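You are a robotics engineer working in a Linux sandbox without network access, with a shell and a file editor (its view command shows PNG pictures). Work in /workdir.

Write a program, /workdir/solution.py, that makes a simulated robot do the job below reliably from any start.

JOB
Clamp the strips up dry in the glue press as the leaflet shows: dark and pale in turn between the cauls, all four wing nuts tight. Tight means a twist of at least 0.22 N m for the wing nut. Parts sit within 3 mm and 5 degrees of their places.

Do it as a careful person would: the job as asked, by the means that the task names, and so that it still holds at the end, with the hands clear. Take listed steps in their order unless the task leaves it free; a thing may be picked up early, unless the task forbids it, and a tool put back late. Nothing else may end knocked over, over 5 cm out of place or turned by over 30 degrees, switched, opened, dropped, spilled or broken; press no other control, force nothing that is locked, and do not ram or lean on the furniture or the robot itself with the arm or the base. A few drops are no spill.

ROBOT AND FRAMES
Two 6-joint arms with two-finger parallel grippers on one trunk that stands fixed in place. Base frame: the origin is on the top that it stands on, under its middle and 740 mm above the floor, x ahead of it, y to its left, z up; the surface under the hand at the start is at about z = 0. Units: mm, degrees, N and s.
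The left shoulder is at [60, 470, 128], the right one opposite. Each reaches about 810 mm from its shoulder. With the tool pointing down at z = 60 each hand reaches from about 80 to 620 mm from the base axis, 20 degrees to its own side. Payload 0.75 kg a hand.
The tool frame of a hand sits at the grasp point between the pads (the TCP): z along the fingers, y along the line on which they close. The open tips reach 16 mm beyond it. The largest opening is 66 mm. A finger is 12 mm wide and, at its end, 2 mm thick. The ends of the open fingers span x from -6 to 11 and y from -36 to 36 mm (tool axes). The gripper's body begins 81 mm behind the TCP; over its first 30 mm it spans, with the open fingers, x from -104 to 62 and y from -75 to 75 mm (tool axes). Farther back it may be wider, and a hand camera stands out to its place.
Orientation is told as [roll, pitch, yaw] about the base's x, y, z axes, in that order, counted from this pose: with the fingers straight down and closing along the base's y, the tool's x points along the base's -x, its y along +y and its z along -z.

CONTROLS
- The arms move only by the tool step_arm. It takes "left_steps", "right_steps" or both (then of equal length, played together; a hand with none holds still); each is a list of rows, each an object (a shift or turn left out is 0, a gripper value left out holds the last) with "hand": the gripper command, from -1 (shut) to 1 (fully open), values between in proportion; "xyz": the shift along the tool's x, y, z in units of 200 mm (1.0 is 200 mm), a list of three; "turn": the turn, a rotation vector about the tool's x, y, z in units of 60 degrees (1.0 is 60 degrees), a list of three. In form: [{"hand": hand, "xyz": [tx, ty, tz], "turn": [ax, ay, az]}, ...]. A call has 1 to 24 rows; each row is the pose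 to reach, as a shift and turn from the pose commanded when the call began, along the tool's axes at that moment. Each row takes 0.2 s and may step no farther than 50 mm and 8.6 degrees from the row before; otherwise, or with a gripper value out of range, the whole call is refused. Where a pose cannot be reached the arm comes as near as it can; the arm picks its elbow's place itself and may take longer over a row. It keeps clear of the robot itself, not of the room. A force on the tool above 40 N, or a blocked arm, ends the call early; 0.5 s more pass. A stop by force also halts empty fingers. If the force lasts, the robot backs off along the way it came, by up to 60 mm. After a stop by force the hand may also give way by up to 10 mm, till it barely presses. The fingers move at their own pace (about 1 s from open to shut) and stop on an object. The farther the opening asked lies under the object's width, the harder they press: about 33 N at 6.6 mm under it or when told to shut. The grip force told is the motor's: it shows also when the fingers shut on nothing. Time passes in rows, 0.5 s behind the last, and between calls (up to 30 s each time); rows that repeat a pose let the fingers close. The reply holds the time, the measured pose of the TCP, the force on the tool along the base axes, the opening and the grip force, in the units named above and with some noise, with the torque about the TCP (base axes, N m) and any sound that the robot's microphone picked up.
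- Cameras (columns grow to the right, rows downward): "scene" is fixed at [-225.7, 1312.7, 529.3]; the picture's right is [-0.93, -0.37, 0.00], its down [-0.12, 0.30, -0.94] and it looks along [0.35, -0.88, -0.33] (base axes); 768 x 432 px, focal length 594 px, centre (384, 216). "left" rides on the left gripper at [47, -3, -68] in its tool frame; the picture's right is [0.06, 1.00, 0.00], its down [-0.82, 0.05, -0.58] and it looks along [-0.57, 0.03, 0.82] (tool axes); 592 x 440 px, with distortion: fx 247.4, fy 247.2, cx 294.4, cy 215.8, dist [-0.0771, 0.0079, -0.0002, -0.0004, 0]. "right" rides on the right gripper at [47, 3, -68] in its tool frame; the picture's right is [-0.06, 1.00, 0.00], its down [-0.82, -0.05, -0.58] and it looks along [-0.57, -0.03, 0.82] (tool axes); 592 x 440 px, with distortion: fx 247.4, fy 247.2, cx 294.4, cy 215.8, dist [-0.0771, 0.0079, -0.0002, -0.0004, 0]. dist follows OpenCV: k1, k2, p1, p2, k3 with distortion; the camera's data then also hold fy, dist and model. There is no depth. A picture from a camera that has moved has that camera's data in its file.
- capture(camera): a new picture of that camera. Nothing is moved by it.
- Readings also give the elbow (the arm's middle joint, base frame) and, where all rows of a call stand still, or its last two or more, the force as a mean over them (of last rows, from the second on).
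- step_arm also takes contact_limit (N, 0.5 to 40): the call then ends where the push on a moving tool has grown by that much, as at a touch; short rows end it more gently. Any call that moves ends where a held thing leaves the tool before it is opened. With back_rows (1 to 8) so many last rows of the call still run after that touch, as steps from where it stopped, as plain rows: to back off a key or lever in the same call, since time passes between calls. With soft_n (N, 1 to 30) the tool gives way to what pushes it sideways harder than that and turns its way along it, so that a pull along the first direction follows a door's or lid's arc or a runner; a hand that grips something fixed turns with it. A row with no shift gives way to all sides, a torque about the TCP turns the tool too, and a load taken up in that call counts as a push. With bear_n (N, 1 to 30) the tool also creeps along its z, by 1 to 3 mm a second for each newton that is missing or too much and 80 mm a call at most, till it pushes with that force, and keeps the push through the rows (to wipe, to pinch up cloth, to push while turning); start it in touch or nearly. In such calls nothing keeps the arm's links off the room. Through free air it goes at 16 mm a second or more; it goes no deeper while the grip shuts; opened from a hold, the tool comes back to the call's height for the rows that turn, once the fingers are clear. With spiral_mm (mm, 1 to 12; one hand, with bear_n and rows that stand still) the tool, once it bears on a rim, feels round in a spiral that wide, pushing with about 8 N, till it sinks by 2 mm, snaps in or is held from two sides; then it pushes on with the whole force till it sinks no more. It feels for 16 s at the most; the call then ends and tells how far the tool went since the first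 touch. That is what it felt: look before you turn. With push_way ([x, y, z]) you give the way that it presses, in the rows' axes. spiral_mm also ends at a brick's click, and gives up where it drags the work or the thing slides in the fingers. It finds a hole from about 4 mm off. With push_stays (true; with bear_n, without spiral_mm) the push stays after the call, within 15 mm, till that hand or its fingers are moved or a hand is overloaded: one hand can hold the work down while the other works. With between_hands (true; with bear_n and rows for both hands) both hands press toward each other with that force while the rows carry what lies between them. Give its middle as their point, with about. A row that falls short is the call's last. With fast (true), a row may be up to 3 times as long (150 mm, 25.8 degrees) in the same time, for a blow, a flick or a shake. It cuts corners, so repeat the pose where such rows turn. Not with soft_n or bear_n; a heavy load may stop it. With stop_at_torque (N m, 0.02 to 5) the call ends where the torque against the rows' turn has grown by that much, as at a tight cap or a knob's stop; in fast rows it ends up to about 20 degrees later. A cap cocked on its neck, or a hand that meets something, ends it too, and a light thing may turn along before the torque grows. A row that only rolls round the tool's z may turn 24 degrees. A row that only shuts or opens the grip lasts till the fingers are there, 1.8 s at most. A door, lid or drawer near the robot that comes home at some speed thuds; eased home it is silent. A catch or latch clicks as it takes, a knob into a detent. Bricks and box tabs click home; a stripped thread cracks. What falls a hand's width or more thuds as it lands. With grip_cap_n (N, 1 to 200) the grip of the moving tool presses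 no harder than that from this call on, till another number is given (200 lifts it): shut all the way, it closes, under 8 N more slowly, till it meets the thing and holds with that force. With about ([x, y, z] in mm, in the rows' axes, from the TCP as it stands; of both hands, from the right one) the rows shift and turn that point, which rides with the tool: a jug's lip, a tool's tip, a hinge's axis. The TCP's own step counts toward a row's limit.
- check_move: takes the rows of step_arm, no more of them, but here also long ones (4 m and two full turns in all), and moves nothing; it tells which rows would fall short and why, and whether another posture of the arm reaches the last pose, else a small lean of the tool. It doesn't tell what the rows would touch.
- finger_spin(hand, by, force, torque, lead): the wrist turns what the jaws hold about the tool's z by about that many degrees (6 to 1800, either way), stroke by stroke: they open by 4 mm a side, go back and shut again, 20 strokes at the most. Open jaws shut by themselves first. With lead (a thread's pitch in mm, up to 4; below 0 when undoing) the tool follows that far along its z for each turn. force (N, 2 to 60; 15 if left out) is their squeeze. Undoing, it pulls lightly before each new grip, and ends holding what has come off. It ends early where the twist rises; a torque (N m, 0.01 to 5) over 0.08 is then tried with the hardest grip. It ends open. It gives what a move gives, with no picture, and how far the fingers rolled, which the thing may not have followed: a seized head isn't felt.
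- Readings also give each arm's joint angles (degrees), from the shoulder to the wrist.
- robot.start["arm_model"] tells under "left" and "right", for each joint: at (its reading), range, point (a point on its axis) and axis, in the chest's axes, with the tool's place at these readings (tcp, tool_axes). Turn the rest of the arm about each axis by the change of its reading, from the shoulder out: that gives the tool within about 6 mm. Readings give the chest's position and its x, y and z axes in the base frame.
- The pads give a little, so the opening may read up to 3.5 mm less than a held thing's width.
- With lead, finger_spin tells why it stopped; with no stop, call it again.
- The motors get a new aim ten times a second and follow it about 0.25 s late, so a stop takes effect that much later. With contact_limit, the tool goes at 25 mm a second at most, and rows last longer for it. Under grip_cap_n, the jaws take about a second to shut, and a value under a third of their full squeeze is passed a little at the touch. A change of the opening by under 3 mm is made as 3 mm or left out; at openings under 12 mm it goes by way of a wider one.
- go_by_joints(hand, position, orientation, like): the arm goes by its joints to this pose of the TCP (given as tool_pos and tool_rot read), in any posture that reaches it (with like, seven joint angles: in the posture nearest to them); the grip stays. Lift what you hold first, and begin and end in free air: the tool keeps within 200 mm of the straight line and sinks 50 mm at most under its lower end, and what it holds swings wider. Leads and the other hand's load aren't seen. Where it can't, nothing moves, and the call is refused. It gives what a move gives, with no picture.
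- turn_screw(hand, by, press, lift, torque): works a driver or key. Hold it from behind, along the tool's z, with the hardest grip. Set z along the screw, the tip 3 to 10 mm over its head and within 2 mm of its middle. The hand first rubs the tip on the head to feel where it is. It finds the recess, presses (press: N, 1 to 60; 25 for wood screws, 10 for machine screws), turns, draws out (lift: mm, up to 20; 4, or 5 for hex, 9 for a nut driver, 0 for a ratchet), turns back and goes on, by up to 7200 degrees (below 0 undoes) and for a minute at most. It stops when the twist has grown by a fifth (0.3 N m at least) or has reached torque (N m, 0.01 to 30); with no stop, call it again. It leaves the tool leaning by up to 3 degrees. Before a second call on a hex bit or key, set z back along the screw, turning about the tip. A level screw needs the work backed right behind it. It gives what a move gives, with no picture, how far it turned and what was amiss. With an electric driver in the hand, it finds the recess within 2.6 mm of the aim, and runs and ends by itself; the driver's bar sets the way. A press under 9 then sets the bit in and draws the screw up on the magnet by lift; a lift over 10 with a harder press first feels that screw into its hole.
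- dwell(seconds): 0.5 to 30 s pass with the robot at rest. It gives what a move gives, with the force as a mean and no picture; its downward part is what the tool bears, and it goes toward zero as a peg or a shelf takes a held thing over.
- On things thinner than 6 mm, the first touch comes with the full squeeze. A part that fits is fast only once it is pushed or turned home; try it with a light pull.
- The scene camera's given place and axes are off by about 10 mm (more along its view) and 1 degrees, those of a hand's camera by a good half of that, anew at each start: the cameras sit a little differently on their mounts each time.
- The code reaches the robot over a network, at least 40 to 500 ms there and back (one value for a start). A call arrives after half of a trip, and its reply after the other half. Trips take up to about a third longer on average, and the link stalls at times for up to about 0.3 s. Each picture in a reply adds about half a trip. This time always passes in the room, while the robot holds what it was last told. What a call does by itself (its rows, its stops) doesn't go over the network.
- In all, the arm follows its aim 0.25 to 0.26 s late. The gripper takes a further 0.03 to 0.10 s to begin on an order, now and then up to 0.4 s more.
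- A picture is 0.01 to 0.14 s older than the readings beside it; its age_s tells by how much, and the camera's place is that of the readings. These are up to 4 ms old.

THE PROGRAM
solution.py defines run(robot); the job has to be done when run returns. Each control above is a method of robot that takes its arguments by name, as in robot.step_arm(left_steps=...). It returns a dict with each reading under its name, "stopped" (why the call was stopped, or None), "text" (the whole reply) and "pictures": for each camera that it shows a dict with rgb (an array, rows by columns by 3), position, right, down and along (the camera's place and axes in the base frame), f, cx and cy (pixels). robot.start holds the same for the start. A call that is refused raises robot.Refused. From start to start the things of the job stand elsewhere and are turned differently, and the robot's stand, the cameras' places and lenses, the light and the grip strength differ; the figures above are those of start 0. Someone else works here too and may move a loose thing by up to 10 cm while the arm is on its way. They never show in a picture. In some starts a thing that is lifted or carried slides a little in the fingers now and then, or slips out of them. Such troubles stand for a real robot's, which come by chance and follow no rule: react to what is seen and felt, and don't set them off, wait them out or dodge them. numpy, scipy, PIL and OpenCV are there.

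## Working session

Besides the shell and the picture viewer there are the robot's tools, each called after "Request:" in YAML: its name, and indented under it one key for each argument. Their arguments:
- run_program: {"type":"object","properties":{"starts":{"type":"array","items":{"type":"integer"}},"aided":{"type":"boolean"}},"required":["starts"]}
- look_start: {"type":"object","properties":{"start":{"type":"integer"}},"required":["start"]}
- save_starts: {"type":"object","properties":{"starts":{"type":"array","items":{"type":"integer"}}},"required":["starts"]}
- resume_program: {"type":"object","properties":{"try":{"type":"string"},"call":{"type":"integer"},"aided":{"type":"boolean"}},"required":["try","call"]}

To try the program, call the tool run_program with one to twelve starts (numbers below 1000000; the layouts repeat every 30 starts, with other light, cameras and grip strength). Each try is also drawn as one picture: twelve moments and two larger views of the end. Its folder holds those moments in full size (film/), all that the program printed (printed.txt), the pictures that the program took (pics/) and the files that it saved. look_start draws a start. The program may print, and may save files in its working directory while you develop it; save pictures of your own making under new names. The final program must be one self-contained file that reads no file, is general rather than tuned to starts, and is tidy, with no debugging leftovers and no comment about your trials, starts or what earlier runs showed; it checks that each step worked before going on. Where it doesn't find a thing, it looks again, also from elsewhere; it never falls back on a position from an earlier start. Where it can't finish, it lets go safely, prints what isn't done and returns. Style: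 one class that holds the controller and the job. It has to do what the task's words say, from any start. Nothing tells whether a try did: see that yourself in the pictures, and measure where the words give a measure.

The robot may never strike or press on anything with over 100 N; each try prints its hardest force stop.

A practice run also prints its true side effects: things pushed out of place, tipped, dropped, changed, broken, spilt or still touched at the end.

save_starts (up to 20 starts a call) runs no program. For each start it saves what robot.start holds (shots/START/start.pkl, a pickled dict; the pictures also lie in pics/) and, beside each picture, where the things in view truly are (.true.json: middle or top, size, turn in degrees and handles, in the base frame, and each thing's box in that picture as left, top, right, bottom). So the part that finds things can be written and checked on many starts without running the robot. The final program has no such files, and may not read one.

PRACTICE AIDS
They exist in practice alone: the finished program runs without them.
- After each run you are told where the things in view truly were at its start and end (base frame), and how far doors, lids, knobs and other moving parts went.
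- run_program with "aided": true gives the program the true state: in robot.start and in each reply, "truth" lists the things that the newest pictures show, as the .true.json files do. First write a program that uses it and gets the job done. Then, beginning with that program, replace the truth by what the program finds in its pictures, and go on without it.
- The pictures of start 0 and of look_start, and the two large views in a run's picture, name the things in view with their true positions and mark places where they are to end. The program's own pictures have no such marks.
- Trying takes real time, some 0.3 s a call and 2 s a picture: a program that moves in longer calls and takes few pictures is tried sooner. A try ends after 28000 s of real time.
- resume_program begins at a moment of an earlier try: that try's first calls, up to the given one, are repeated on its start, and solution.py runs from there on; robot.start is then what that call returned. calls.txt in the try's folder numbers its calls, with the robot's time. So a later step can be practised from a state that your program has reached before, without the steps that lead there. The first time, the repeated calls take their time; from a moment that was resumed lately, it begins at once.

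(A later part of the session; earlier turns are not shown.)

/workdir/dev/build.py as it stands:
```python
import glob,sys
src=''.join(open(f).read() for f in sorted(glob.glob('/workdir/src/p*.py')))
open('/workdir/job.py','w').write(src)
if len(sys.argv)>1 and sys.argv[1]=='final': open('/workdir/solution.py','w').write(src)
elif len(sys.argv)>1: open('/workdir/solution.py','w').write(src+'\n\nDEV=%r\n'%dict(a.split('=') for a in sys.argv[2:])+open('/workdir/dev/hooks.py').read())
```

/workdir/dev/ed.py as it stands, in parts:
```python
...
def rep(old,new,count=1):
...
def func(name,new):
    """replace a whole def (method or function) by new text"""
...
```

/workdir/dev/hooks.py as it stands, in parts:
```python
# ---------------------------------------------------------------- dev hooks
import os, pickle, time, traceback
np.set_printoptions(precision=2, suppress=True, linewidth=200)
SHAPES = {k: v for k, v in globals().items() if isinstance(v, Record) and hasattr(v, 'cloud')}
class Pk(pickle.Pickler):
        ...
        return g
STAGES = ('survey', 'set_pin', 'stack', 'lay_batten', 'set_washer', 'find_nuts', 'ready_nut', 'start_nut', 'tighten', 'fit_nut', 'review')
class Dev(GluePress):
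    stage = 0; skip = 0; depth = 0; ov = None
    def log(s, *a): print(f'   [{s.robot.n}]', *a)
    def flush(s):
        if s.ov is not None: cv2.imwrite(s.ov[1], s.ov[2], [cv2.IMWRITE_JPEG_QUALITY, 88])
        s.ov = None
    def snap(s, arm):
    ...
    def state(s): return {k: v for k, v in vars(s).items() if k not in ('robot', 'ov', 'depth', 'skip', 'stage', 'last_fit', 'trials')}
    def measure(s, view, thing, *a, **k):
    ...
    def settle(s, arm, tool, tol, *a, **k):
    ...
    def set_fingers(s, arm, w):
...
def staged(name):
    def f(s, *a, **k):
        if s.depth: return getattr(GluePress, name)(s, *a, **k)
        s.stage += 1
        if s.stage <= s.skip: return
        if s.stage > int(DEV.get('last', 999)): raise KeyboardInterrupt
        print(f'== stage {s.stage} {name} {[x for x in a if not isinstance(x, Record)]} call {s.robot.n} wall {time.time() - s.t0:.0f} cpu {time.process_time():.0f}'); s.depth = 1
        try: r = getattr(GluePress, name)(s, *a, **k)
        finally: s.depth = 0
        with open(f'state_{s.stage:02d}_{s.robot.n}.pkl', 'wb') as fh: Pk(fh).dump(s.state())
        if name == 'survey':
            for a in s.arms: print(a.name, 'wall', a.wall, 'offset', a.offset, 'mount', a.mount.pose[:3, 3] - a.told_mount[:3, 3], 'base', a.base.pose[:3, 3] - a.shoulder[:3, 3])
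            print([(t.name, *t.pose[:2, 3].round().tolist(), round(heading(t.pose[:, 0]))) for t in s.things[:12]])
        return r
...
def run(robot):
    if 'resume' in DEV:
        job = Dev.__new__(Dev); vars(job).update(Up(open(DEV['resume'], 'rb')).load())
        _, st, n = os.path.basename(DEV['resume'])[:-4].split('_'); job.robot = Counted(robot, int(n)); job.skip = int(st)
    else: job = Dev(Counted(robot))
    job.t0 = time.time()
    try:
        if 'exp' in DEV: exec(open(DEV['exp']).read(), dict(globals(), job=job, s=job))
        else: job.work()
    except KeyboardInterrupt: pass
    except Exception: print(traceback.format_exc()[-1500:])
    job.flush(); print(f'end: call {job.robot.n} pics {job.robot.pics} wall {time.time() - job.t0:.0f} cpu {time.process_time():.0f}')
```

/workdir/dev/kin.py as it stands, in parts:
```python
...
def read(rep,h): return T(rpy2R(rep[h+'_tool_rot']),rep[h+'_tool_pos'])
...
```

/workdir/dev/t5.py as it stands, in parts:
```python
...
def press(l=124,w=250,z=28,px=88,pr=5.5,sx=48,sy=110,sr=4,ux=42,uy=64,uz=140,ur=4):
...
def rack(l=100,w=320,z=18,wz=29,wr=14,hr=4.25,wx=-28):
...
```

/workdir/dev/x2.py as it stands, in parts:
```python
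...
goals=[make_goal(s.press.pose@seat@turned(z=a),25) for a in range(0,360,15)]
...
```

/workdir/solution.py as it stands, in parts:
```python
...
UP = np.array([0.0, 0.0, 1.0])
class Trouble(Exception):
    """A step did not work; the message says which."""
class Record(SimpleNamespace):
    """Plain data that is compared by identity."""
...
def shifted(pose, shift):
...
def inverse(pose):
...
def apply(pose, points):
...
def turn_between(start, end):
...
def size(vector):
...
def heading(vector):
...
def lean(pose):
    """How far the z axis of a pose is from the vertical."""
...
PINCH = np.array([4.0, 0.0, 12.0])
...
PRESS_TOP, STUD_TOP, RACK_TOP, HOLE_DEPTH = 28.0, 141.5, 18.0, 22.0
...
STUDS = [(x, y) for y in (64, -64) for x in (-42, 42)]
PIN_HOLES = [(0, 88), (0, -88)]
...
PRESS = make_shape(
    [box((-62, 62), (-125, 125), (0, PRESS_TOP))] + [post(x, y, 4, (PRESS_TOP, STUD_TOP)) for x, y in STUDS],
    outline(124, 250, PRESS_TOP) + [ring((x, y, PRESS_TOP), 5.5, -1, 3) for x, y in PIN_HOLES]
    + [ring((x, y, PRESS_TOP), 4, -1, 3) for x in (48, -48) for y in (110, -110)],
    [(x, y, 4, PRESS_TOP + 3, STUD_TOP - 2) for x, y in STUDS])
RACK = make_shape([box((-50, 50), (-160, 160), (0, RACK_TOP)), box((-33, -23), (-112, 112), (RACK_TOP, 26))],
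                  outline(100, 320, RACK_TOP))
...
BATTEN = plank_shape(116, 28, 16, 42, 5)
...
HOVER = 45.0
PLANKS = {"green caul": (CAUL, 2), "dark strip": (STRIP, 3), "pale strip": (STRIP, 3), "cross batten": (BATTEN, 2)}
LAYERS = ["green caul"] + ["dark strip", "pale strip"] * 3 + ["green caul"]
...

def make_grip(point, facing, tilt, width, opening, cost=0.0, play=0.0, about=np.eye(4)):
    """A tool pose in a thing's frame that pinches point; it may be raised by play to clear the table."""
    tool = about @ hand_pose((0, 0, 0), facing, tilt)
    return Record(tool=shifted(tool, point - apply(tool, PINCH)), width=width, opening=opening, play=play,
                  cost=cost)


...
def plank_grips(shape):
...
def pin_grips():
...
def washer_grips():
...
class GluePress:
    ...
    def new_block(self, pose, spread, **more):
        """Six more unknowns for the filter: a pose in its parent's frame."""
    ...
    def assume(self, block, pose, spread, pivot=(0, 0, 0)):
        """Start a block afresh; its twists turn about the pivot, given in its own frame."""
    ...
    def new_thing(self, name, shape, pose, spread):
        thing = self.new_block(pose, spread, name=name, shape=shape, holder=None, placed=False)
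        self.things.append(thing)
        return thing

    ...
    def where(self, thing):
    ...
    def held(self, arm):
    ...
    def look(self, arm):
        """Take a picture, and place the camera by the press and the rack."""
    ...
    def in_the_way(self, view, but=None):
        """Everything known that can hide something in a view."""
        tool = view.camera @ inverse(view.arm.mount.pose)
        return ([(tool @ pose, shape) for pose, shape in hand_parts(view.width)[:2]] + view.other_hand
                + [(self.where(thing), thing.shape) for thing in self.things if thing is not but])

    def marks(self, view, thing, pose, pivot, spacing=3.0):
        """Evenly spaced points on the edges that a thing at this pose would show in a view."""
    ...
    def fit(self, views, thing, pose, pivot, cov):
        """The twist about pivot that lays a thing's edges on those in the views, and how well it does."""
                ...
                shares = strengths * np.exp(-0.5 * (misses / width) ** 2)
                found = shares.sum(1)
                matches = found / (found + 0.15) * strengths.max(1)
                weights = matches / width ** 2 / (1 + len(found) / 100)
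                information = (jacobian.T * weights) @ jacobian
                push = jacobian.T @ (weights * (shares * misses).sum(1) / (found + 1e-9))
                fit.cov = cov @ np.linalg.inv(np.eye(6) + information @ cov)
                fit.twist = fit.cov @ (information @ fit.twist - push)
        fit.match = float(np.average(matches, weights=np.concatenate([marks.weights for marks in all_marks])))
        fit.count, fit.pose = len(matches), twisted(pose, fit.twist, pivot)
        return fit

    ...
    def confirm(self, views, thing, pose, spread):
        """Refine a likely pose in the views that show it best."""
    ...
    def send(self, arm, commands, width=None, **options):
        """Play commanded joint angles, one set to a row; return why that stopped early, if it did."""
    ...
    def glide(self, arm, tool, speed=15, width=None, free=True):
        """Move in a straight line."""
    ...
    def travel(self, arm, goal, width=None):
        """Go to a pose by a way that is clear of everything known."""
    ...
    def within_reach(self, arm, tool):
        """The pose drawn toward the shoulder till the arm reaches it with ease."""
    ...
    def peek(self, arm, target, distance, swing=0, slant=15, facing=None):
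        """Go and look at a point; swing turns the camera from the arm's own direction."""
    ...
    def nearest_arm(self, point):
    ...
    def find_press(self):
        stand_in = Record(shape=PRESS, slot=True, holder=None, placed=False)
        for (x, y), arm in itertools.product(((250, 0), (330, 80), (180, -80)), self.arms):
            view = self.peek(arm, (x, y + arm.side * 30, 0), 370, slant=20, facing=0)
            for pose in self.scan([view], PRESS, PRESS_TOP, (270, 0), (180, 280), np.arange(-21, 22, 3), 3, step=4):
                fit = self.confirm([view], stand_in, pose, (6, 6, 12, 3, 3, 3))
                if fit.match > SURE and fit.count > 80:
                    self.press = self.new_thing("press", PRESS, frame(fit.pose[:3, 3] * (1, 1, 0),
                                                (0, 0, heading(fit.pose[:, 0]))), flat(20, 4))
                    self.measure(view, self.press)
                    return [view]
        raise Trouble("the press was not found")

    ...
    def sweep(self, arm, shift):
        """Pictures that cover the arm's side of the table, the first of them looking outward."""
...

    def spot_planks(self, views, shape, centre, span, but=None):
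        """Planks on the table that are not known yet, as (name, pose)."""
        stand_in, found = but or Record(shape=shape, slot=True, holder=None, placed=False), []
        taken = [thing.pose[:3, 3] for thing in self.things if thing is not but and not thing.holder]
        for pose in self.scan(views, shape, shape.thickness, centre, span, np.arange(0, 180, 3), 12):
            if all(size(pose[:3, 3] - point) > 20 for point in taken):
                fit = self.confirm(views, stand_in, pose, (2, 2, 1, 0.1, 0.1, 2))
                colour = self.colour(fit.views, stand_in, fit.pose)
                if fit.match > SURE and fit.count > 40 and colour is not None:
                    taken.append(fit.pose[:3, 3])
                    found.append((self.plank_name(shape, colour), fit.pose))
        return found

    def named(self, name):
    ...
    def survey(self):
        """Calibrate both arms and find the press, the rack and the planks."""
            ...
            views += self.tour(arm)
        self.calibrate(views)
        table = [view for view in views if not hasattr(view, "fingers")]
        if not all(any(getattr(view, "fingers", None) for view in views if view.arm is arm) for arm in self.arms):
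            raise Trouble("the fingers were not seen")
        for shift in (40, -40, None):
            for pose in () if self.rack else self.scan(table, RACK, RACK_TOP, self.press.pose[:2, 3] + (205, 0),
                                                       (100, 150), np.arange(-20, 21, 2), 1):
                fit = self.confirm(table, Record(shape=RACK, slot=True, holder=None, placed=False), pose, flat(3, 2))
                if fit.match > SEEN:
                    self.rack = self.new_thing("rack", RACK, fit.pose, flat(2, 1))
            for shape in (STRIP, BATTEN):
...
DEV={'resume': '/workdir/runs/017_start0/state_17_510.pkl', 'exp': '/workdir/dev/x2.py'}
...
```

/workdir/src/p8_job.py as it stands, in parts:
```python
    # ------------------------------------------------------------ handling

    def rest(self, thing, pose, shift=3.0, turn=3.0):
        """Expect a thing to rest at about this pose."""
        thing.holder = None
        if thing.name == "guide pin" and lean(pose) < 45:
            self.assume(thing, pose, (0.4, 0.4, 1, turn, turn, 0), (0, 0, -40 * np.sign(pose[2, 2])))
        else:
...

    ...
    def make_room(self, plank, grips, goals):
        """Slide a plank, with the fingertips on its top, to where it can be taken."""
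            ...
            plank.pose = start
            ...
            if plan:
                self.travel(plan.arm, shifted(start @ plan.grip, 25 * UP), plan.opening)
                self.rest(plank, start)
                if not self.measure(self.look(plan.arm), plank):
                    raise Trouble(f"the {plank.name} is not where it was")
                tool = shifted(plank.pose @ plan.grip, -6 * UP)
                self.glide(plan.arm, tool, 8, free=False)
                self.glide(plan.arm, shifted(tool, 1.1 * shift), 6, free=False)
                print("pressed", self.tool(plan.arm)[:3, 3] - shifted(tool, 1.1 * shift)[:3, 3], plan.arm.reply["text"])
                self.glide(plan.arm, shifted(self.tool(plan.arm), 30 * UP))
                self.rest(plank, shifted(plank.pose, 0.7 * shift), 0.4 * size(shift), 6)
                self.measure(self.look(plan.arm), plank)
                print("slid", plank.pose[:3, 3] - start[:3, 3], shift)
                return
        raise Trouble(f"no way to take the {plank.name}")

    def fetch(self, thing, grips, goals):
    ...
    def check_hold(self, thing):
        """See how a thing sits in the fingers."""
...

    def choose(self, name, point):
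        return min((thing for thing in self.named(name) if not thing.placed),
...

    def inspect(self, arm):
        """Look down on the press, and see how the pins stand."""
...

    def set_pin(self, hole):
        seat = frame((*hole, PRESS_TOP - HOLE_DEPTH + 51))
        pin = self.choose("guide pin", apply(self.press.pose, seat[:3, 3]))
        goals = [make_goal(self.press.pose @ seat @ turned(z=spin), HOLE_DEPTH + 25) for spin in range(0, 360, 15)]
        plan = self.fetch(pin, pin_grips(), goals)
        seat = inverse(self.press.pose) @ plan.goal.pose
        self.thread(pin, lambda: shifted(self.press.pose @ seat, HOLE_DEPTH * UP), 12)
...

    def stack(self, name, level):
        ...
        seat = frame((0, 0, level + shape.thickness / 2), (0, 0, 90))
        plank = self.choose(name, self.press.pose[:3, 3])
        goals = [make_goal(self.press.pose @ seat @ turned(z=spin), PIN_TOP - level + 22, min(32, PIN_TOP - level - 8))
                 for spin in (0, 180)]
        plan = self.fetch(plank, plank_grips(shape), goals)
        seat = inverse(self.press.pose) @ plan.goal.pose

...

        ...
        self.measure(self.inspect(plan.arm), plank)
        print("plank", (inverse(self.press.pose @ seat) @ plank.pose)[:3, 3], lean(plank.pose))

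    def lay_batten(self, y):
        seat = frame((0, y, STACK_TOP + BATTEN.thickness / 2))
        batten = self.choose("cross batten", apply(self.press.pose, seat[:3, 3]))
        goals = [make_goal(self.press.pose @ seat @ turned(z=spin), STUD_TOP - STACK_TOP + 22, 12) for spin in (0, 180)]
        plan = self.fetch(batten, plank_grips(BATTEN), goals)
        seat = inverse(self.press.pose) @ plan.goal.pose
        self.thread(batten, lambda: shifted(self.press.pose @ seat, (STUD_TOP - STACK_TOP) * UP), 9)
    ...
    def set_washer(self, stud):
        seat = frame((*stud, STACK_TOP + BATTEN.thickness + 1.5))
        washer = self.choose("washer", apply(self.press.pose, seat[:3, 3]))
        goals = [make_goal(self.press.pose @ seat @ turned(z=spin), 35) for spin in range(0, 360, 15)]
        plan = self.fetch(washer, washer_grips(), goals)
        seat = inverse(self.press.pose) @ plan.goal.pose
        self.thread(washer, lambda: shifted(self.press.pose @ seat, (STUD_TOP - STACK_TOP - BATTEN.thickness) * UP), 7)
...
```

```bash
cd /workdir/dev; cat > e2.py <<'EOF'
from ed import *
rep('''        thing = self.new_block(pose, spread, name=name, shape=shape, holder=None, placed=False)''',
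'''        thing = self.new_block(pose, spread, name=name, shape=shape, holder=None, placed=False, lost=False)''')
rep('''+ [(self.where(thing), thing.shape) for thing in self.things if thing is not but])''',
    '''+ [(self.where(thing), thing.shape) for thing in self.things if thing is not but and not thing.lost])''')
rep('''        fit.match = float(np.average(matches, weights=np.concatenate([marks.weights for marks in all_marks])))
''','''        weights = np.concatenate([marks.weights for marks in all_marks])
        fit.match = float(np.average(matches, weights=weights))
        if hasattr(thing.shape, "thickness") and (weights > 1).sum() > 8:
            # Only its ends and holes tell whether a plank has moved along itself.
            fit.match = min(fit.match, matches[weights > 1].mean() + 0.2)
''')
rep('''        taken = [thing.pose[:3, 3] for thing in self.things if thing is not but and not thing.holder]
''','''        taken = [thing.pose[:3, 3] for thing in self.things if not (thing.holder or thing.lost)]
''')
rep('''    def spot_planks(self, views, shape, centre, span, but=None):''','''    def spot_planks(self, views, shape, centre, span):''')
rep('''        stand_in, found = but or Record(shape=shape, slot=True, holder=None, placed=False), []''','''        found = []''')
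rep('''                fit = self.confirm(views, stand_in, pose, (2, 2, 1, 0.1, 0.1, 2))
                colour = self.colour(fit.views, stand_in, fit.pose)''','''                fit = self.confirm(views, stand_in(shape), pose, (2, 2, 1, 0.1, 0.1, 2))
                colour = self.colour(fit.views, stand_in(shape), fit.pose)''')
rep('''        stand_in = Record(shape=PRESS, slot=True, holder=None, placed=False)
''','')
rep('''self.confirm([view], stand_in, pose,''','''self.confirm([view], stand_in(PRESS), pose,''')
rep('''Record(shape=RACK, slot=True, holder=None, placed=False)''','''stand_in(RACK)''')
rep('''def make_grip(''','''def stand_in(shape):
    """A thing that is still being looked for."""
    return Record(shape=shape, slot=True, holder=None, placed=False)


def make_grip(''')
rep('''    # ------------------------------------------------------------ handling
''','''    def searches(self, point):
        """Ever wider sets of pictures for a thing last known at a point, with the middle and size of their area."""
        arm, views = self.nearest_arm(point), []
        for swing in (35, -35):
            views.append(self.peek(arm, point * (1, 1, 0), 290, swing, 12))
        yield views, point, (150, 150)
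        for shift in (30, -30):
            views = []
            for arm in self.arms:
                views += self.sweep(arm, shift)
                views += [self.peek(arm, apply(self.press.pose, (x, 0, 0)), 300, shift, 20) for x in (0, 130)]
            yield views, (340, 0), (300, 680)

    def find_again(self, thing):
        """Look for a thing that is not where it was."""
        thing.lost = True
        for views, centre, span in self.searches(thing.pose[:3, 3]):
            if thing.name in PLANKS:
                for name, pose in self.spot_planks(views, thing.shape, centre, span):
                    if name == thing.name:
                        print("found again", pose[:3, 3] - thing.pose[:3, 3], heading(pose[:, 0]), heading(thing.pose[:, 0]))
                        return self.rest(thing, pose)
            else:
                raise KeyboardInterrupt
        raise Trouble(f"a {thing.name} is lost")

    # ------------------------------------------------------------ handling
''')
rep('''        thing.holder = None
        if thing.name == "guide pin" and''','''        thing.holder, thing.lost = None, False
        if thing.name == "guide pin" and''')
func('fetch','''
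    def approach(self, plan):
        """Bring the open hand over a thing; tell whether the thing is still as planned."""
        thing, expected = plan.thing, plan.thing.pose
        self.travel(plan.arm, shifted(expected @ plan.grip, HOVER * UP), plan.opening)
        self.rest(thing, expected)
        if not self.measure(self.look(plan.arm), thing):
            self.find_again(thing)
            return False
        return size(thing.pose[:3, 3] - expected[:3, 3]) < 5 and size(turn_between(expected, thing.pose)) < 6

    def choose(self, name, grips, goals):
        """Plan for the nearest thing of this name that can be taken; None after making room for one."""
        things = sorted((thing for thing in self.named(name) if not thing.placed),
                        key=lambda thing: size(thing.pose[:3, 3] - goals[0].pose[:3, 3]))
        for thing in things:
            plan = self.plan(thing, grips, goals)
            if plan and (plan.gap > 2.5 or name not in PLANKS):
                return plan
        if name not in PLANKS or not any(self.make_room(thing, grips, goals) for thing in things):
            raise Trouble(f"no way to take a {name}")
        return None

    def fetch(self, name, grips, goals):
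        """Pick a thing of this name up so that it can be brought to one of the goals."""
        for _ in range(6):
            plan = self.choose(name, grips, goals)
            if plan and self.approach(plan):
                self.pick(plan)
                return plan
        raise Trouble(f"the hand did not get to a {name}")

    def pick(self, plan):
        arm, thing = plan.arm, plan.thing
        self.glide(arm, shifted(thing.pose @ plan.grip, 20 * UP), width=plan.opening)
        if not self.measure(self.look(arm), thing):
            thing.lost = True
            raise Trouble(f"the {thing.name} is not where it was")
        self.settle(arm, shifted(thing.pose @ plan.grip, 16 * UP), 1.2, tries=2)
        self.glide(arm, shifted(thing.pose @ plan.grip, 3 * UP), 8)
        self.glide(arm, thing.pose @ plan.grip, 8)
        self.settle(arm, thing.pose @ plan.grip, 0.8, tries=3)
        self.set_fingers(arm, 0)
        if not -4.5 < arm.width - plan.width < 2.5:
            self.set_fingers(arm, plan.opening)
            thing.lost = True
            raise Trouble(f"the fingers missed the {thing.name}")
        thing.holder, arm.plan, pose = arm, plan, inverse(self.tool(arm)) @ thing.pose
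        self.assume(thing, pose, (0.8, 1, 0.8, 1.5, 1.5, 1.5), apply(inverse(pose), PINCH))
        self.glide(arm, shifted(self.tool(arm), 35 * UP), 12)
        self.check_hold(thing)
''')
import re
f='/workdir/src/p8_job.py';s=open(f).read()
i=s.index('    def choose(self, name, point):');j=s.index('    def inspect(')
open(f,'w').write(s[:i]+s[j:])
rep('''                self.travel(plan.arm, shifted(start @ plan.grip, 25 * UP), plan.opening)
                self.rest(plank, start)
                if not self.measure(self.look(plan.arm), plank):
                    raise Trouble(f"the {plank.name} is not where it was")
                tool = shifted(plank.pose @ plan.grip, -6 * UP)
                self.glide(plan.arm, tool, 8, free=False)
                self.glide(plan.arm, shifted(tool, 1.1 * shift), 6, free=False)
                print("pressed", self.tool(plan.arm)[:3, 3] - shifted(tool, 1.1 * shift)[:3, 3], plan.arm.reply["text"])
                self.glide(plan.arm, shifted(self.tool(plan.arm), 30 * UP))
                self.rest(plank, shifted(plank.pose, 0.7 * shift), 0.4 * size(shift), 6)
                self.measure(self.look(plan.arm), plank)
                print("slid", plank.pose[:3, 3] - start[:3, 3], shift)
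                return
        raise Trouble(f"no way to take the {plank.name}")
''','''                if self.approach(plan):
                    self.slide(plan, shift)
                return True
        return False

    def slide(self, plan, shift):
        arm, plank = plan.arm, plan.thing
        tool = shifted(plank.pose @ plan.grip, -6 * UP)
        self.glide(arm, shifted(tool, 14 * UP))
        self.glide(arm, tool, 8, free=False)
        self.glide(arm, shifted(tool, 1.1 * shift), 6, free=False)
        self.glide(arm, shifted(self.tool(arm), HOVER * UP))
        self.rest(plank, shifted(plank.pose, 0.7 * shift), 0.4 * size(shift), 6)
        if not self.measure(self.look(arm), plank):
            self.find_again(plank)
''')
rep('''        pin = self.choose("guide pin", apply(self.press.pose, seat[:3, 3]))
''','')
rep('''        plan = self.fetch(pin, pin_grips(), goals)
        seat = inverse''','''        plan = self.fetch("guide pin", pin_grips(), goals)
        pin, seat = plan.thing, inverse''')
rep('''        plank = self.choose(name, self.press.pose[:3, 3])
''','')
rep('''        plan = self.fetch(plank, plank_grips(shape), goals)
        seat = inverse''','''        plan = self.fetch(name, plank_grips(shape), goals)
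        plank, seat = plan.thing, inverse''')
rep('''        batten = self.choose("cross batten", apply(self.press.pose, seat[:3, 3]))
''','')
rep('''        plan = self.fetch(batten, plank_grips(BATTEN), goals)
        seat = inverse''','''        plan = self.fetch("cross batten", plank_grips(BATTEN), goals)
        batten, seat = plan.thing, inverse''')
rep('''        washer = self.choose("washer", apply(self.press.pose, seat[:3, 3]))
''','')
rep('''        plan = self.fetch(washer, washer_grips(), goals)
        seat = inverse''','''        plan = self.fetch("washer", washer_grips(), goals)
        washer, seat = plan.thing, inverse''')
rep('''        print("plank", (inverse(self.press.pose @ seat) @ plank.pose)[:3, 3], lean(plank.pose))
''','''        print("plank", (inverse(self.press.pose @ seat) @ plank.pose)[:3, 3], lean(plank.pose))
        self.rest(plank, self.press.pose @ seat, 1, 0.5)
''')
func('work','''
    def recover(self):
        """After a mishap: raise the hands, empty them, and look for what is lost."""
        for arm in self.arms:
            thing = self.held(arm)
            if thing:
                self.send(arm, [arm.command] * 5)
                if arm.width > arm.plan.width - 6:
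                    raise KeyboardInterrupt
                thing.pose, thing.holder, thing.lost = self.where(thing), None, True
            if arm.at_work:
                self.glide(arm, self.within_reach(arm, shifted(self.tool(arm), 30 * UP)))
        for thing in self.things:
            if thing.lost:
                self.find_again(thing)

    def persist(self, step, *arguments):
        """Do a step; after a mishap, put things right and do it again."""
        for attempt in range(5):
            try:
                if attempt:
                    self.recover()
                return step(*arguments)
            except Trouble as trouble:
                if attempt == 4:
                    raise
                print(f"Trying again, as {trouble}.")

    def find_nuts(self):
        for arm in self.arms:
            for y in (93, 31):
                for swing in (30, -30):
                    self.peek(arm, apply(self.rack.pose, (22.5, arm.side * y, 27)), 130, swing, 30)

    def work(self):
        self.survey()
        for hole in PIN_HOLES:
            self.persist(self.set_pin, hole)
        level = PRESS_TOP
        for name in LAYERS:
            self.persist(self.stack, name, level)
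            level += PLANKS[name][0].thickness
        for y in (64, -64):
            self.persist(self.lay_batten, y)
        for stud in STUDS:
            self.persist(self.set_washer, stud)
        self.persist(self.find_nuts)
''')
EOF
python3 e2.py
python3 - <<'EOF'
f='/workdir/dev/hooks.py';s=open(f).read()
s=s.replace("""STAGES = ('survey', 'set_pin', 'stack', 'lay_batten', 'set_washer', 'find_nuts', 'ready_nut', 'start_nut', 'tighten', 'fit_nut', 'review')""","""STAGES = ('survey', 'persist')""")
s=s.replace("{[x for x in a if not isinstance(x, Record)]}","{[getattr(x, '__name__', x) for x in a if not isinstance(x, Record)]}")
s=s.replace("""    def log(s, *a): print(f'   [{s.robot.n}]', *a)""","""    def log(s, *a): print(f'   [{s.robot.n}]', *a)
    def recover(s):
        with open(f'state_{s.stage - 1:02d}_{s.robot.n}.pkl', 'wb') as fh: Pk(fh).dump(s.state())
        s.log('recover'); return super().recover()""")
# verbose output goes to log.txt; only the important lines are printed
s=s.replace("import os, pickle, time, traceback\n","""import os, pickle, time, traceback, builtins
def print(*a, **k):
    t = ' '.join(str(x) for x in a)
    with open('log.txt', 'a') as f: f.write(t + '\\n')
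    if DEV.get('v') == '1' or t.startswith(('end', 'Tr', 'Not', 'found', 'Done', '>>')) or '!!' in t: builtins.print(t[:DEV.get('v') and 2000 or 260])
""")
s=s.replace("except Exception: print(traceback.format_exc()[-1500:])","except Exception: print(traceback.format_exc()[-1500:]); print('>>', traceback.format_exc()[-200:])")
s=s.replace("print(f'end: call","print(f'end: stage {job.stage} call")
s=s.replace("job.skip = int(st)\n","job.skip = int(st)\n    ").replace("    \n    else","\n    else") if False else s
s=s.replace("""        if 'exp' in DEV: exec""","""        for t in job.things: vars(t).setdefault('lost', False)
        if DEV.get('recover'): job.recover()
        if 'exp' in DEV: exec""")
open(f,'w').write(s)
EOF
python3 build.py dev; python3 -c "import ast;ast.parse(open('/workdir/solution.py').read())"; df -h /workdir | tail -1; du -sh /workdir/runs; du -sh /workdir/runs/014_start0/*
```

```text
/dev/vda        252G  2.1G   80G   3% /
623M	/workdir/runs
8.0K	/workdir/runs/014_start0/calls.txt
2.7M	/workdir/runs/014_start0/film
1.3M	/workdir/runs/014_start0/film.png
28K	/workdir/runs/014_start0/moves.txt
4.8M	/workdir/runs/014_start0/ov
15M	/workdir/runs/014_start0/pics
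12K	/workdir/runs/014_start0/printed.txt
72K	/workdir/runs/014_start0/solution.py
268K	/workdir/runs/014_start0/state_06_214.pkl
268K	/workdir/runs/014_start0/state_07_243.pkl
268K	/workdir/runs/014_start0/state_08_273.pkl
268K	/workdir/runs/014_start0/state_09_300.pkl
268K	/workdir/runs/014_start0/state_10_326.pkl
268K	/workdir/runs/014_start0/state_11_356.pkl
43M	/workdir/runs/014_start0/views
```

Request:
run_program:
  starts: [1,2,3]

```text
start 1: the program ran to its end; ended at 582 s after 282 calls; force stops 0; side effects: press pale is still touched; picture: runs/023_start1/film.png
truly, at the start (base frame, mm): green caul middle [256.0, 131.0, 6.0], turned 3.0 degrees; dark strip middle [341.0, 204.0, 5.0], turned 1.0 degrees; pale strip middle [338.0, -310.0, 5.0], turned 0.0 degrees; dark strip middle [334.0, 282.0, 5.0], turned 0.0 degrees; pale strip middle [336.0, -382.0, 5.0], turned 6.0 degrees; dark strip middle [341.0, 460.0, 5.0], turned 16.0 degrees; pale strip middle [349.0, -506.0, 5.0], turned -9.0 degrees; green caul middle [335.0, -235.0, 6.0], turned 5.0 degrees; cross batten middle [395.0, -121.0, 8.0], turned 106.0 degrees; cross batten middle [501.0, -361.0, 8.0], turned 90.0 degrees; guide pin middle [498.0, 90.0, 54.0], turned -90.0 degrees; guide pin middle [498.0, -190.0, 54.0], turned -90.0 degrees; wide washer middle [470.0, 43.0, 28.0], turned -90.0 degrees; wide washer middle [470.0, -19.0, 28.0], turned -90.0 degrees; wide washer middle [470.0, -81.0, 28.0], turned -90.0 degrees; wide washer middle [470.0, -143.0, 28.0], turned -90.0 degrees
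truly, at the end (base frame, mm): green caul middle [293.0, -49.0, 34.0], turned -90.0 degrees; dark strip middle [293.0, -49.0, 45.0], turned -90.0 degrees; pale strip middle [298.0, -44.0, 132.0], turned 91.0 degrees; dark strip middle [334.0, 282.0, 5.0], turned 0.0 degrees; pale strip middle [336.0, -382.0, 5.0], turned 6.0 degrees; dark strip middle [341.0, 460.0, 5.0], turned 16.0 degrees; pale strip middle [349.0, -506.0, 5.0], turned -9.0 degrees; green caul middle [335.0, -235.0, 6.0], turned 5.0 degrees; cross batten middle [395.0, -121.0, 8.0], turned 106.0 degrees; cross batten middle [501.0, -361.0, 8.0], turned 90.0 degrees; guide pin middle [292.0, 39.0, 57.0], turned -124.0 degrees; guide pin middle [293.0, -137.0, 57.0], turned -101.0 degrees; wide washer middle [470.0, 43.0, 28.0], turned -90.0 degrees; wide washer middle [470.0, -19.0, 28.0], turned -90.0 degrees; wide washer middle [470.0, -81.0, 28.0], turned -90.0 degrees; wide washer middle [470.0, -143.0, 28.0], turned -90.0 degrees
   [194] !! stopped in row 7 (right hand): the held thing left the tool; the commanded pose is now the measured one | 't: 420.7\nleft_tool_pos: [315.2, 466.2, 279.2]\nleft_tool_rot: [2.5, 0.2, -1.3]\nleft_wrist_force: [0.8, -0.6, 0.4]\nleft_ft_torque: [0.06, 0
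Trying again, as the right arm was stopped: stopped in row 7 (right hand): the held thing left the tool; the commanded pose is now the measured one.
found again [ -1.78  -0.4  -34.76] 0.41272955727268384 -0.694187895382505
Trying again, as the pale strip does not go in.
end: stage 6 call 282 pics 83 wall 292 cpu 61

start 2: the program ran to its end; ended at 819 s after 400 calls; force stops 0; side effects: none; picture: runs/023_start2/film.png
truly, at the start (base frame, mm): green caul middle [331.0, 76.0, 6.0], turned -3.0 degrees; dark strip middle [341.0, 151.0, 5.0], turned 1.0 degrees; pale strip middle [379.0, -356.0, 5.0], turned 0.0 degrees; dark strip middle [354.0, 227.0, 5.0], turned 0.0 degrees; pale strip middle [370.0, -466.0, 5.0], turned 13.0 degrees; dark strip middle [350.0, 323.0, 5.0], turned 6.0 degrees; pale strip middle [302.0, -604.0, 5.0], turned -12.0 degrees; green caul middle [316.0, -286.0, 6.0], turned 4.0 degrees; cross batten middle [393.0, -41.0, 8.0], turned -90.0 degrees; cross batten middle [400.0, -180.0, 8.0], turned -89.0 degrees; guide pin middle [499.0, -4.0, 54.0], turned -89.0 degrees; guide pin middle [502.0, -284.0, 54.0], turned -89.0 degrees; wide washer middle [472.0, -51.0, 28.0], turned -89.0 degrees; wide washer middle [472.0, -113.0, 28.0], turned -89.0 degrees; wide washer middle [473.0, -175.0, 28.0], turned -89.0 degrees; wide washer middle [474.0, -237.0, 28.0], turned -89.0 degrees
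truly, at the end (base frame, mm): green caul middle [293.0, -100.0, 34.0], turned -90.0 degrees; dark strip middle [294.0, -100.0, 45.0], turned -90.0 degrees; pale strip middle [294.0, -101.0, 55.0], turned 90.0 degrees; dark strip middle [294.0, -100.0, 65.0], turned -90.0 degrees; pale strip middle [294.0, -101.0, 75.0], turned 90.0 degrees; dark strip middle [294.0, -101.0, 85.0], turned -90.0 degrees; pale strip middle [293.0, -102.0, 95.0], turned 90.0 degrees; green caul middle [294.0, -101.0, 106.0], turned 90.0 degrees; cross batten middle [393.0, -41.0, 8.0], turned -90.0 degrees; cross batten middle [292.0, -37.0, 120.0], turned -1.0 degrees; guide pin middle [293.0, -13.0, 57.0], turned -101.0 degrees; guide pin middle [294.0, -189.0, 57.0], turned -101.0 degrees; wide washer middle [472.0, -51.0, 28.0], turned -89.0 degrees; wide washer middle [472.0, -113.0, 28.0], turned -89.0 degrees; wide washer middle [473.0, -175.0, 28.0], turned -89.0 degrees; wide washer middle [474.0, -237.0, 28.0], turned -89.0 degrees
Trying again, as no way to take a cross batten.
Trying again, as no way to take a cross batten.
Trying again, as no way to take a cross batten.
Trying again, as no way to take a cross batten.
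Traceback (most recent call last):
  File "solution.py", line 1537, in run
    else: job.work()
          ~~~~~~~~^^
  File "solution.py", line 1424, in work
    self.persist(self.lay_batten, y)
    ~~~~~~~~~~~~^^^^^^^^^^^^^^^^^^^^
  File "solution.py", line 1
>> ne 1244, in fetch
    plan = self.choose(name, grips, goals)
  File "solution.py", line 1238, in choose
    raise Trouble(f"no way to take a {name}")
<run_path>.Trouble: no way to take a cross batten

end: stage 13 call 400 pics 107 wall 457 cpu 142

start 3: the program ran to its end; ended at 265 s after 131 calls; force stops 0; side effects: press pin is still touched; picture: runs/023_start3/film.png
truly, at the start (base frame, mm): green caul middle [307.0, 190.0, 6.0], turned -2.0 degrees; dark strip middle [331.0, 254.0, 5.0], turned 1.0 degrees; pale strip middle [338.0, -260.0, 5.0], turned 0.0 degrees; dark strip middle [272.0, 341.0, 5.0], turned -173.0 degrees; pale strip middle [384.0, -321.0, 5.0], turned 178.0 degrees; dark strip middle [301.0, 524.0, 5.0], turned 173.0 degrees; pale strip middle [540.0, -426.0, 5.0], turned -21.0 degrees; green caul middle [331.0, -194.0, 6.0], turned -1.0 degrees; cross batten middle [392.0, 71.0, 8.0], turned -73.0 degrees; cross batten middle [379.0, -88.0, 8.0], turned -98.0 degrees; guide pin middle [498.0, 140.0, 54.0], turned -90.0 degrees; guide pin middle [498.0, -140.0, 54.0], turned -90.0 degrees; wide washer middle [470.0, 93.0, 28.0], turned -90.0 degrees; wide washer middle [470.0, 31.0, 28.0], turned -90.0 degrees; wide washer middle [470.0, -31.0, 28.0], turned -90.0 degrees; wide washer middle [470.0, -93.0, 28.0], turned -90.0 degrees
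truly, at the end (base frame, mm): green caul middle [307.0, 190.0, 6.0], turned -2.0 degrees; dark strip middle [331.0, 254.0, 5.0], turned 1.0 degrees; pale strip middle [338.0, -260.0, 5.0], turned 0.0 degrees; dark strip middle [272.0, 341.0, 5.0], turned -173.0 degrees; pale strip middle [384.0, -321.0, 5.0], turned 178.0 degrees; dark strip middle [301.0, 524.0, 5.0], turned 173.0 degrees; pale strip middle [540.0, -426.0, 5.0], turned -21.0 degrees; green caul middle [331.0, -194.0, 6.0], turned -1.0 degrees; cross batten middle [392.0, 71.0, 8.0], turned -73.0 degrees; cross batten middle [379.0, -88.0, 8.0], turned -98.0 degrees; guide pin middle [292.0, 88.0, 63.0], turned -54.0 degrees; guide pin middle [498.0, -140.0, 54.0], turned -90.0 degrees; wide washer middle [470.0, 93.0, 28.0], turned -90.0 degrees; wide washer middle [470.0, 31.0, 28.0], turned -90.0 degrees; wide washer middle [470.0, -31.0, 28.0], turned -90.0 degrees; wide washer middle [470.0, -93.0, 28.0], turned -90.0 degrees
Trying again, as the guide pin is not seen in the fingers.
end: stage 2 call 131 pics 44 wall 139 cpu 34
```

```bash
cd /workdir/runs; echo ---1; grep -n "" 023_start1/log.txt | sed -n '/stage 6/,$p' | cut -c1-200 | head -120
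```

```text
---1
82:== stage 6 persist ['stack', 'pale strip', 50.0] call 183 wall 195 cpu 45
83:   [183] plan pale strip: right cost 0.9 gap 4.8 fall 0 open 55 | at [ 337. -314.   17.] lean 0 q6 31 str 331 -> at [290. -49.  67.] lean 0 q6 -28 str 501 (0.3s)
84:   [187] see pale strip: ok 0.87 n220 twist [ 0.39 -0.   -0.49  0.02 -0.06 -0.03]
85:   [189] see pale strip: ok 0.87 n236 twist [ 0.24 -0.17 -0.01  0.   -0.02 -0.01]
86:   [190] settle 1 -> 0.38 (tol 1.2) [1.1 0.  4. ] [-0.2  0.   0.7]
87:   [192] settle 0 -> 0.32 (tol 0.8) [-0.3  0.2 -0.2]
88:   [193] grip 42.8 force 30.7
89:   [194] !! stopped in row 7 (right hand): the held thing left the tool; the commanded pose is now the measured one | 't: 420.7\nleft_tool_pos: [315.2, 466.2, 279.2]\nleft_tool_rot: [2.5, 0.2, -1.3
90:Trying again, as the right arm was stopped: stopped in row 7 (right hand): the held thing left the tool; the commanded pose is now the measured one.
91:   [194] recover
92:found again [ -1.78  -0.4  -34.76] 0.41272955727268384 -0.694187895382505
93:   [200] plan pale strip: right cost 0.6 gap 4.8 fall 0 open 55 | at [ 336. -315.   17.] lean 0 q6 30 str 330 -> at [291. -49.  67.] lean 0 q6 -28 str 501 (0.3s)
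94:   [203] see pale strip: ok 0.87 n214 twist [ 0.47 -0.06 -0.36  0.02 -0.04 -0.03]
95:   [205] see pale strip: ok 0.87 n235 twist [ 0.38 -0.1  -0.1   0.01 -0.03 -0.01]
96:   [207] settle 2 -> 1.50 (tol 1.2) [1.2 0.8 4.6] [0.2 1.  1.5] [-1.3 -0.5 -0.7]
97:   [209] settle 0 -> 0.61 (tol 0.8) [-0.   0.5 -0.6]
98:   [210] grip 42.8 force 30.7
99:   [212] see pale strip held: ok 0.79*/0.79/0.80 n236 twist [-0.12 -0.91 -0.03  0.12 -0.16 -0.08]
100:   [215] see pale strip held: ok 0.80*/0.79/0.79 n236 twist [-0.04  0.07 -0.07 -0.   -0.11  0.  ]
101:   [217] settle 1 -> 0.89 (tol 1.5) [0.1 1.4 2.3] [-0.6 -0.4 -0.5]
102:   [218] see pale strip held: ok 0.80*/0.80/0.80 n236 twist [-0.05 -0.   -0.12  0.05 -0.08 -0.01]
103:   [224] settle 5 -> 2.12 (tol 0.7) [-0.3 -0.8 -1.3] [0.8 0.9 1.4] [0.8 0.2 0.4] [ 0.4 -0.5  0.6] [-0.3 -0.3 -0.1] [1.7 0.1 1.8]
104:   [226] see pale strip held: ok 0.34/0.80*/0.80 n210 twist [-0.04  0.11 -0.29 -5.   -0.19 -0.19]
105:sunk [16.2   1.36] [ 0.29 -1.19 -8.8 ]
106:   [228] see pale strip held: ok 0.80*/0.80/0.80 n225 twist [ 0.08  0.03 -0.01 -0.09 -0.03  0.05]
107:   [229] settle 0 -> 0.76 (tol 1.5) [-0.2 -0.6 -0.4]
108:   [230] see pale strip held: ok 0.80*/0.80/0.81 n225 twist [-0.02 -0.04 -0.07  0.01 -0.02 -0.01]
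109:   [235] settle 4 -> 0.42 (tol 0.7) [-1.  -0.5 -0.9] [ 0.8 -0.6  0. ] [0.4 0.1 0.4] [ 1.1 -0.7  0.5] [0.  0.2 0.6]
110:   [237] see pale strip held: ok 0.24/0.82*/0.81 n223 twist [-0.02  0.33  0.   -1.31  0.05 -0.09]
111:sunk [0.89 1.63] [ 5.3  -1.37 -1.26]
112:   [239] see pale strip held: ok 0.80*/0.80/0.81 n222 twist [0.01 0.02 0.18 0.11 0.01 0.01]
113:   [240] settle 0 -> 0.40 (tol 1.5) [-0.3  0.2 -0. ]
114:   [241] see pale strip held: ok 0.81*/0.81/0.81 n222 twist [-0.   -0.04 -0.03  0.11  0.    0.01]
115:   [247] settle 5 -> 1.41 (tol 0.7) [0.  0.1 1.1] [ 0.9 -0.8 -0.7] [-0.1  0.8 -0.4] [-0.1  0.7 -0.2] [-0.1 -0.8 -0. ] [0.2 0.1 2.6]
116:   [249] see pale strip held: ok 0.26/0.83*/0.82 n220 twist [ 0.03  0.19  0.07 -1.14  0.13  0.04]
117:sunk [1.13 1.47] [ 4.07 -2.77 -1.3 ]
118:   [251] see pale strip held: ok 0.80*/0.81/0.81 n221 twist [ 0.03 -0.13  0.01  0.17  0.04  0.01]
119:   [253] settle 1 -> 0.66 (tol 1.5) [0.3 0.9 3.6] [-0.2  0.3  0.7]
120:   [254] see pale strip held: ok 0.81*/0.82/0.81 n220 twist [ 0.   -0.03 -0.01  0.07  0.05  0.01]
121:   [260] settle 5 -> 0.54 (tol 0.7) [0.4 0.7 1.3] [0.4 0.7 0.4] [ 0.5 -0.4 -1.3] [-0.2 -1.6 -1.2] [ 0.5  0.4 -0.7] [ 0.3  0.3 -0.5]
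122:   [262] see pale strip held: ok 0.27/0.81*/0.82 n195 twist [-0.06 -0.11 -0.01 -5.42 -0.04 -0.06]
123:sunk [17.29  1.59] [ 0.57  0.94 -9.46]
124:   [264] see pale strip held: ok 0.82*/0.82/0.83 n210 twist [-0.07  0.37  0.08 -0.21 -0.06 -0.06]
125:   [266] settle 1 -> 1.43 (tol 1.5) [1.4 0.1 0.2] [ 1.3 -0.1  0.3]
126:   [267] see pale strip held: ok 0.80*/0.81/0.81 n207 twist [ 0.07 -0.09 -0.03  0.01  0.02  0.05]
127:   [269] settle 1 -> 0.64 (tol 0.7) [ 0.3 -1.1  0.3] [-0.  -0.5  0.3]
128:   [271] see pale strip held: ok 0.25/0.82*/0.83 n207 twist [ 0.05 -0.13  0.04 -0.96  0.14  0.01]
129:sunk [0.97 1.31] [ 2.57 -2.05 -1.14]
130:   [273] see pale strip held: ok 0.81*/0.81/0.81 n205 twist [-0.03  0.06  0.03 -0.04  0.05 -0.02]
131:   [274] settle 0 -> 1.02 (tol 1.5) [-0.5 -0.6  1.3]
132:   [275] see pale strip held: ok 0.80*/0.80/0.80 n205 twist [-0.    0.01  0.01 -0.01  0.02 -0.  ]
133:   [278] settle 2 -> 0.60 (tol 0.7) [0.1 0.1 1.2] [-0.5 -0.5 -1.6] [-0.1  0.4  0.3]
134:   [280] see pale strip held: ok 0.20/0.83*/0.83 n204 twist [ 0.02 -0.05 -0.01 -1.25  0.06  0.01]
135:sunk [1.1 1.4] [ 4.47 -2.65 -1.25]
136:Trying again, as the pale strip does not go in.
137:   [281] recover
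138:end: stage 6 call 282 pics 83 wall 292 cpu 61
```

```bash
cd /workdir/runs; echo ---3; cut -c1-200 023_start3/log.txt | head -90
```

```text
---3
== stage 1 survey [] call 0 wall 0 cpu 1
   [65] see fingers held: ok 0.86 n135 twist [ 0.73  0.1  -0.2   0.22  0.03 -0.19]
left wall 690 offset [-0.68  0.54 -0.37  0.7   0.7  -2.1 ] mount [ 6.05  2.62 -0.92] base [0.27 0.88 0.86]
right wall 589.5 offset [ 0.23  0.15 -0.57  0.37 -1.01  2.92] mount [ 2.74 -2.46 -1.56] base [-0.35 -1.62 -0.68]
[('press', 296.0, 1.0, 0), ('rack', 501.0, 2.0, 0), ('pale strip', 343.0, -260.0, 0), ('pale strip', 389.0, -320.0, 178), ('green caul', 335.0, -193.0, 0), ('green caul', 308.0, 191.0, -1), ('pale str
== stage 2 persist ['set_pin', (0, 88)] call 65 wall 82 cpu 27
   [65] plan guide pin: left cost 0.7 gap 30.0 fall 0.0 open 26 | at [501. 141.  98.] lean 10 q6 -7 str 542 -> at [297.  89. 100.] lean 10 q6 68 str 464 (0.5s)
   [69] see guide pin: ok 0.75 n54 twist [ 0.21  0.01 -0.28  0.07  0.03 -0.01]
   [71] see guide pin: ok 0.73 n73 twist [-0.27  0.32  0.27  0.26  0.26  0.02]
   [71] settle 0 -> 0.81 (tol 1.2) [-0.3 -0.4 -1.1]
   [73] settle 0 -> 0.45 (tol 0.8) [0.2 0.2 0.7]
   [74] grip 8.7 force 30.1
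   [76] see guide pin held: ok 0.58*/0.57/0.60 n77 twist [-0.24 -0.91 -0.17 -0.92 -1.07 -0.02]
   [78] see guide pin held: ok 0.59*/0.55/0.37 n79 twist [ 0.11  0.02 -0.08 -0.03  0.01  0.01]
   [80] settle 1 -> 1.14 (tol 1.5) [ 0.8 -0.7  1. ] [-0.2  0.9 -1. ]
   [81] see guide pin held: ok 0.60*/0.61/0.61 n79 twist [ 0.14  0.   -0.13 -0.06  0.03  0.04]
   [85] settle 3 -> 0.42 (tol 0.7) [-0.5 -0.2  1.2] [-0.  -1.  -0.3] [-0.5  0.8 -1.5] [-0.1 -0.1  0.6]
   [87] see guide pin held: ok 0.37/0.50*/0.42 n82 twist [-0.15  0.04  1.42  0.71  0.88 -0.07]
sunk [-0.62] [ 1.4  -4.65  0.6 ]
   [89] see guide pin held: ok 0.41/0.55*/0.49 n85 twist [ 0.29 -0.06 -0.83 -1.29  1.96  0.06]
   [91] settle 1 -> 0.48 (tol 1.5) [ 0.8 -0.2  1.9] [-0.7  0.  -0.2]
   [92] see guide pin held: ok 0.46/0.52/0.57* n94 twist [-1.58  0.16  8.61 -0.22  0.77  0.01]
   [98] settle 5 -> 0.92 (tol 0.7) [-0.8 -1.1  2.4] [-1.3 -1.2  1. ] [-1.3 -0.5 -2. ] [-1.5  0.1 -1. ] [-1.3 -0.   0.7] [-0.3 -0.3  0.9]
   [100] see guide pin held: ok 0.42/0.59*/0.58 n98 twist [-0.19 -0.07  5.44  0.31 -0.76  0.  ]
sunk [4.76] [ 0.96 -1.2  -4.81]
   [102] see guide pin held: ok 0.39/0.57*/0.60 n107 twist [-1.52 -0.2  -4.71 -0.14  2.47  0.05]
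   [107] settle 4 -> 1.22 (tol 1.5) [3.1 0.3 2. ] [1.6 0.1 1.9] [ 1.2 -0.1  1.8] [ 1.  -0.2  1.8] [ 0.3 -0.2  1.8]
   [108] see guide pin held: ok 0.47/0.59*/0.39 n104 twist [ 0.07  0.37 -1.39 -0.01 -0.7  -0.02]
   [114] settle 5 -> 1.91 (tol 0.7) [-0.9 -1.1  3.9] [-0.7 -0.3  3.9] [ 2.4 -1.2  3.4] [ 3.4 -1.3  3.3] [-0.2 -1.4  1.2] [-1.9  0.3  1. ]
   [116] see guide pin held: ok 0.23/0.25/0.51* n113 twist [ 2.35 -0.35 11.89  0.82  0.19 -0.02]
sunk [-3.32] [ 1.46 -2.68  3.25]
   [118] see guide pin held: ok 0.35/0.48*/0.29 n112 twist [-0.6   0.26  0.31 -1.04 -1.45 -0.56]
   [121] settle 2 -> 0.97 (tol 1.5) [-0.9  0.5 -4.1] [-1.   1.4 -3.3] [-0.5  0.7 -0.6]
   [122] see guide pin held: ok 0.53*/0.56/0.42 n112 twist [ 0.43 -0.08 -0.22  0.32  0.35  1.01]
   [128] settle 5 -> 1.35 (tol 0.7) [-0.4  1.6 -0.8] [ 0.1 -0.  -4.3] [-0.2 -0.7  1.1] [-0.3  0.2 -2.4] [ 0.   0.7 -0.1] [ 0.1 -0.5  2.2]
   [130] see guide pin held: NO 0.41/0.45/0.46* n97 twist [-1.76 -0.02  2.04  0.18 -2.22  0.01]
Trying again, as the guide pin is not seen in the fingers.
   [130] recover
end: stage 2 call 131 pics 44 wall 139 cpu 34
```

```bash
cd /workdir/dev; python3 crop.py 023_start3 180 130 420 400 2 76 81 87 92 100 102 116 122 130
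```

```text
(no output)
```

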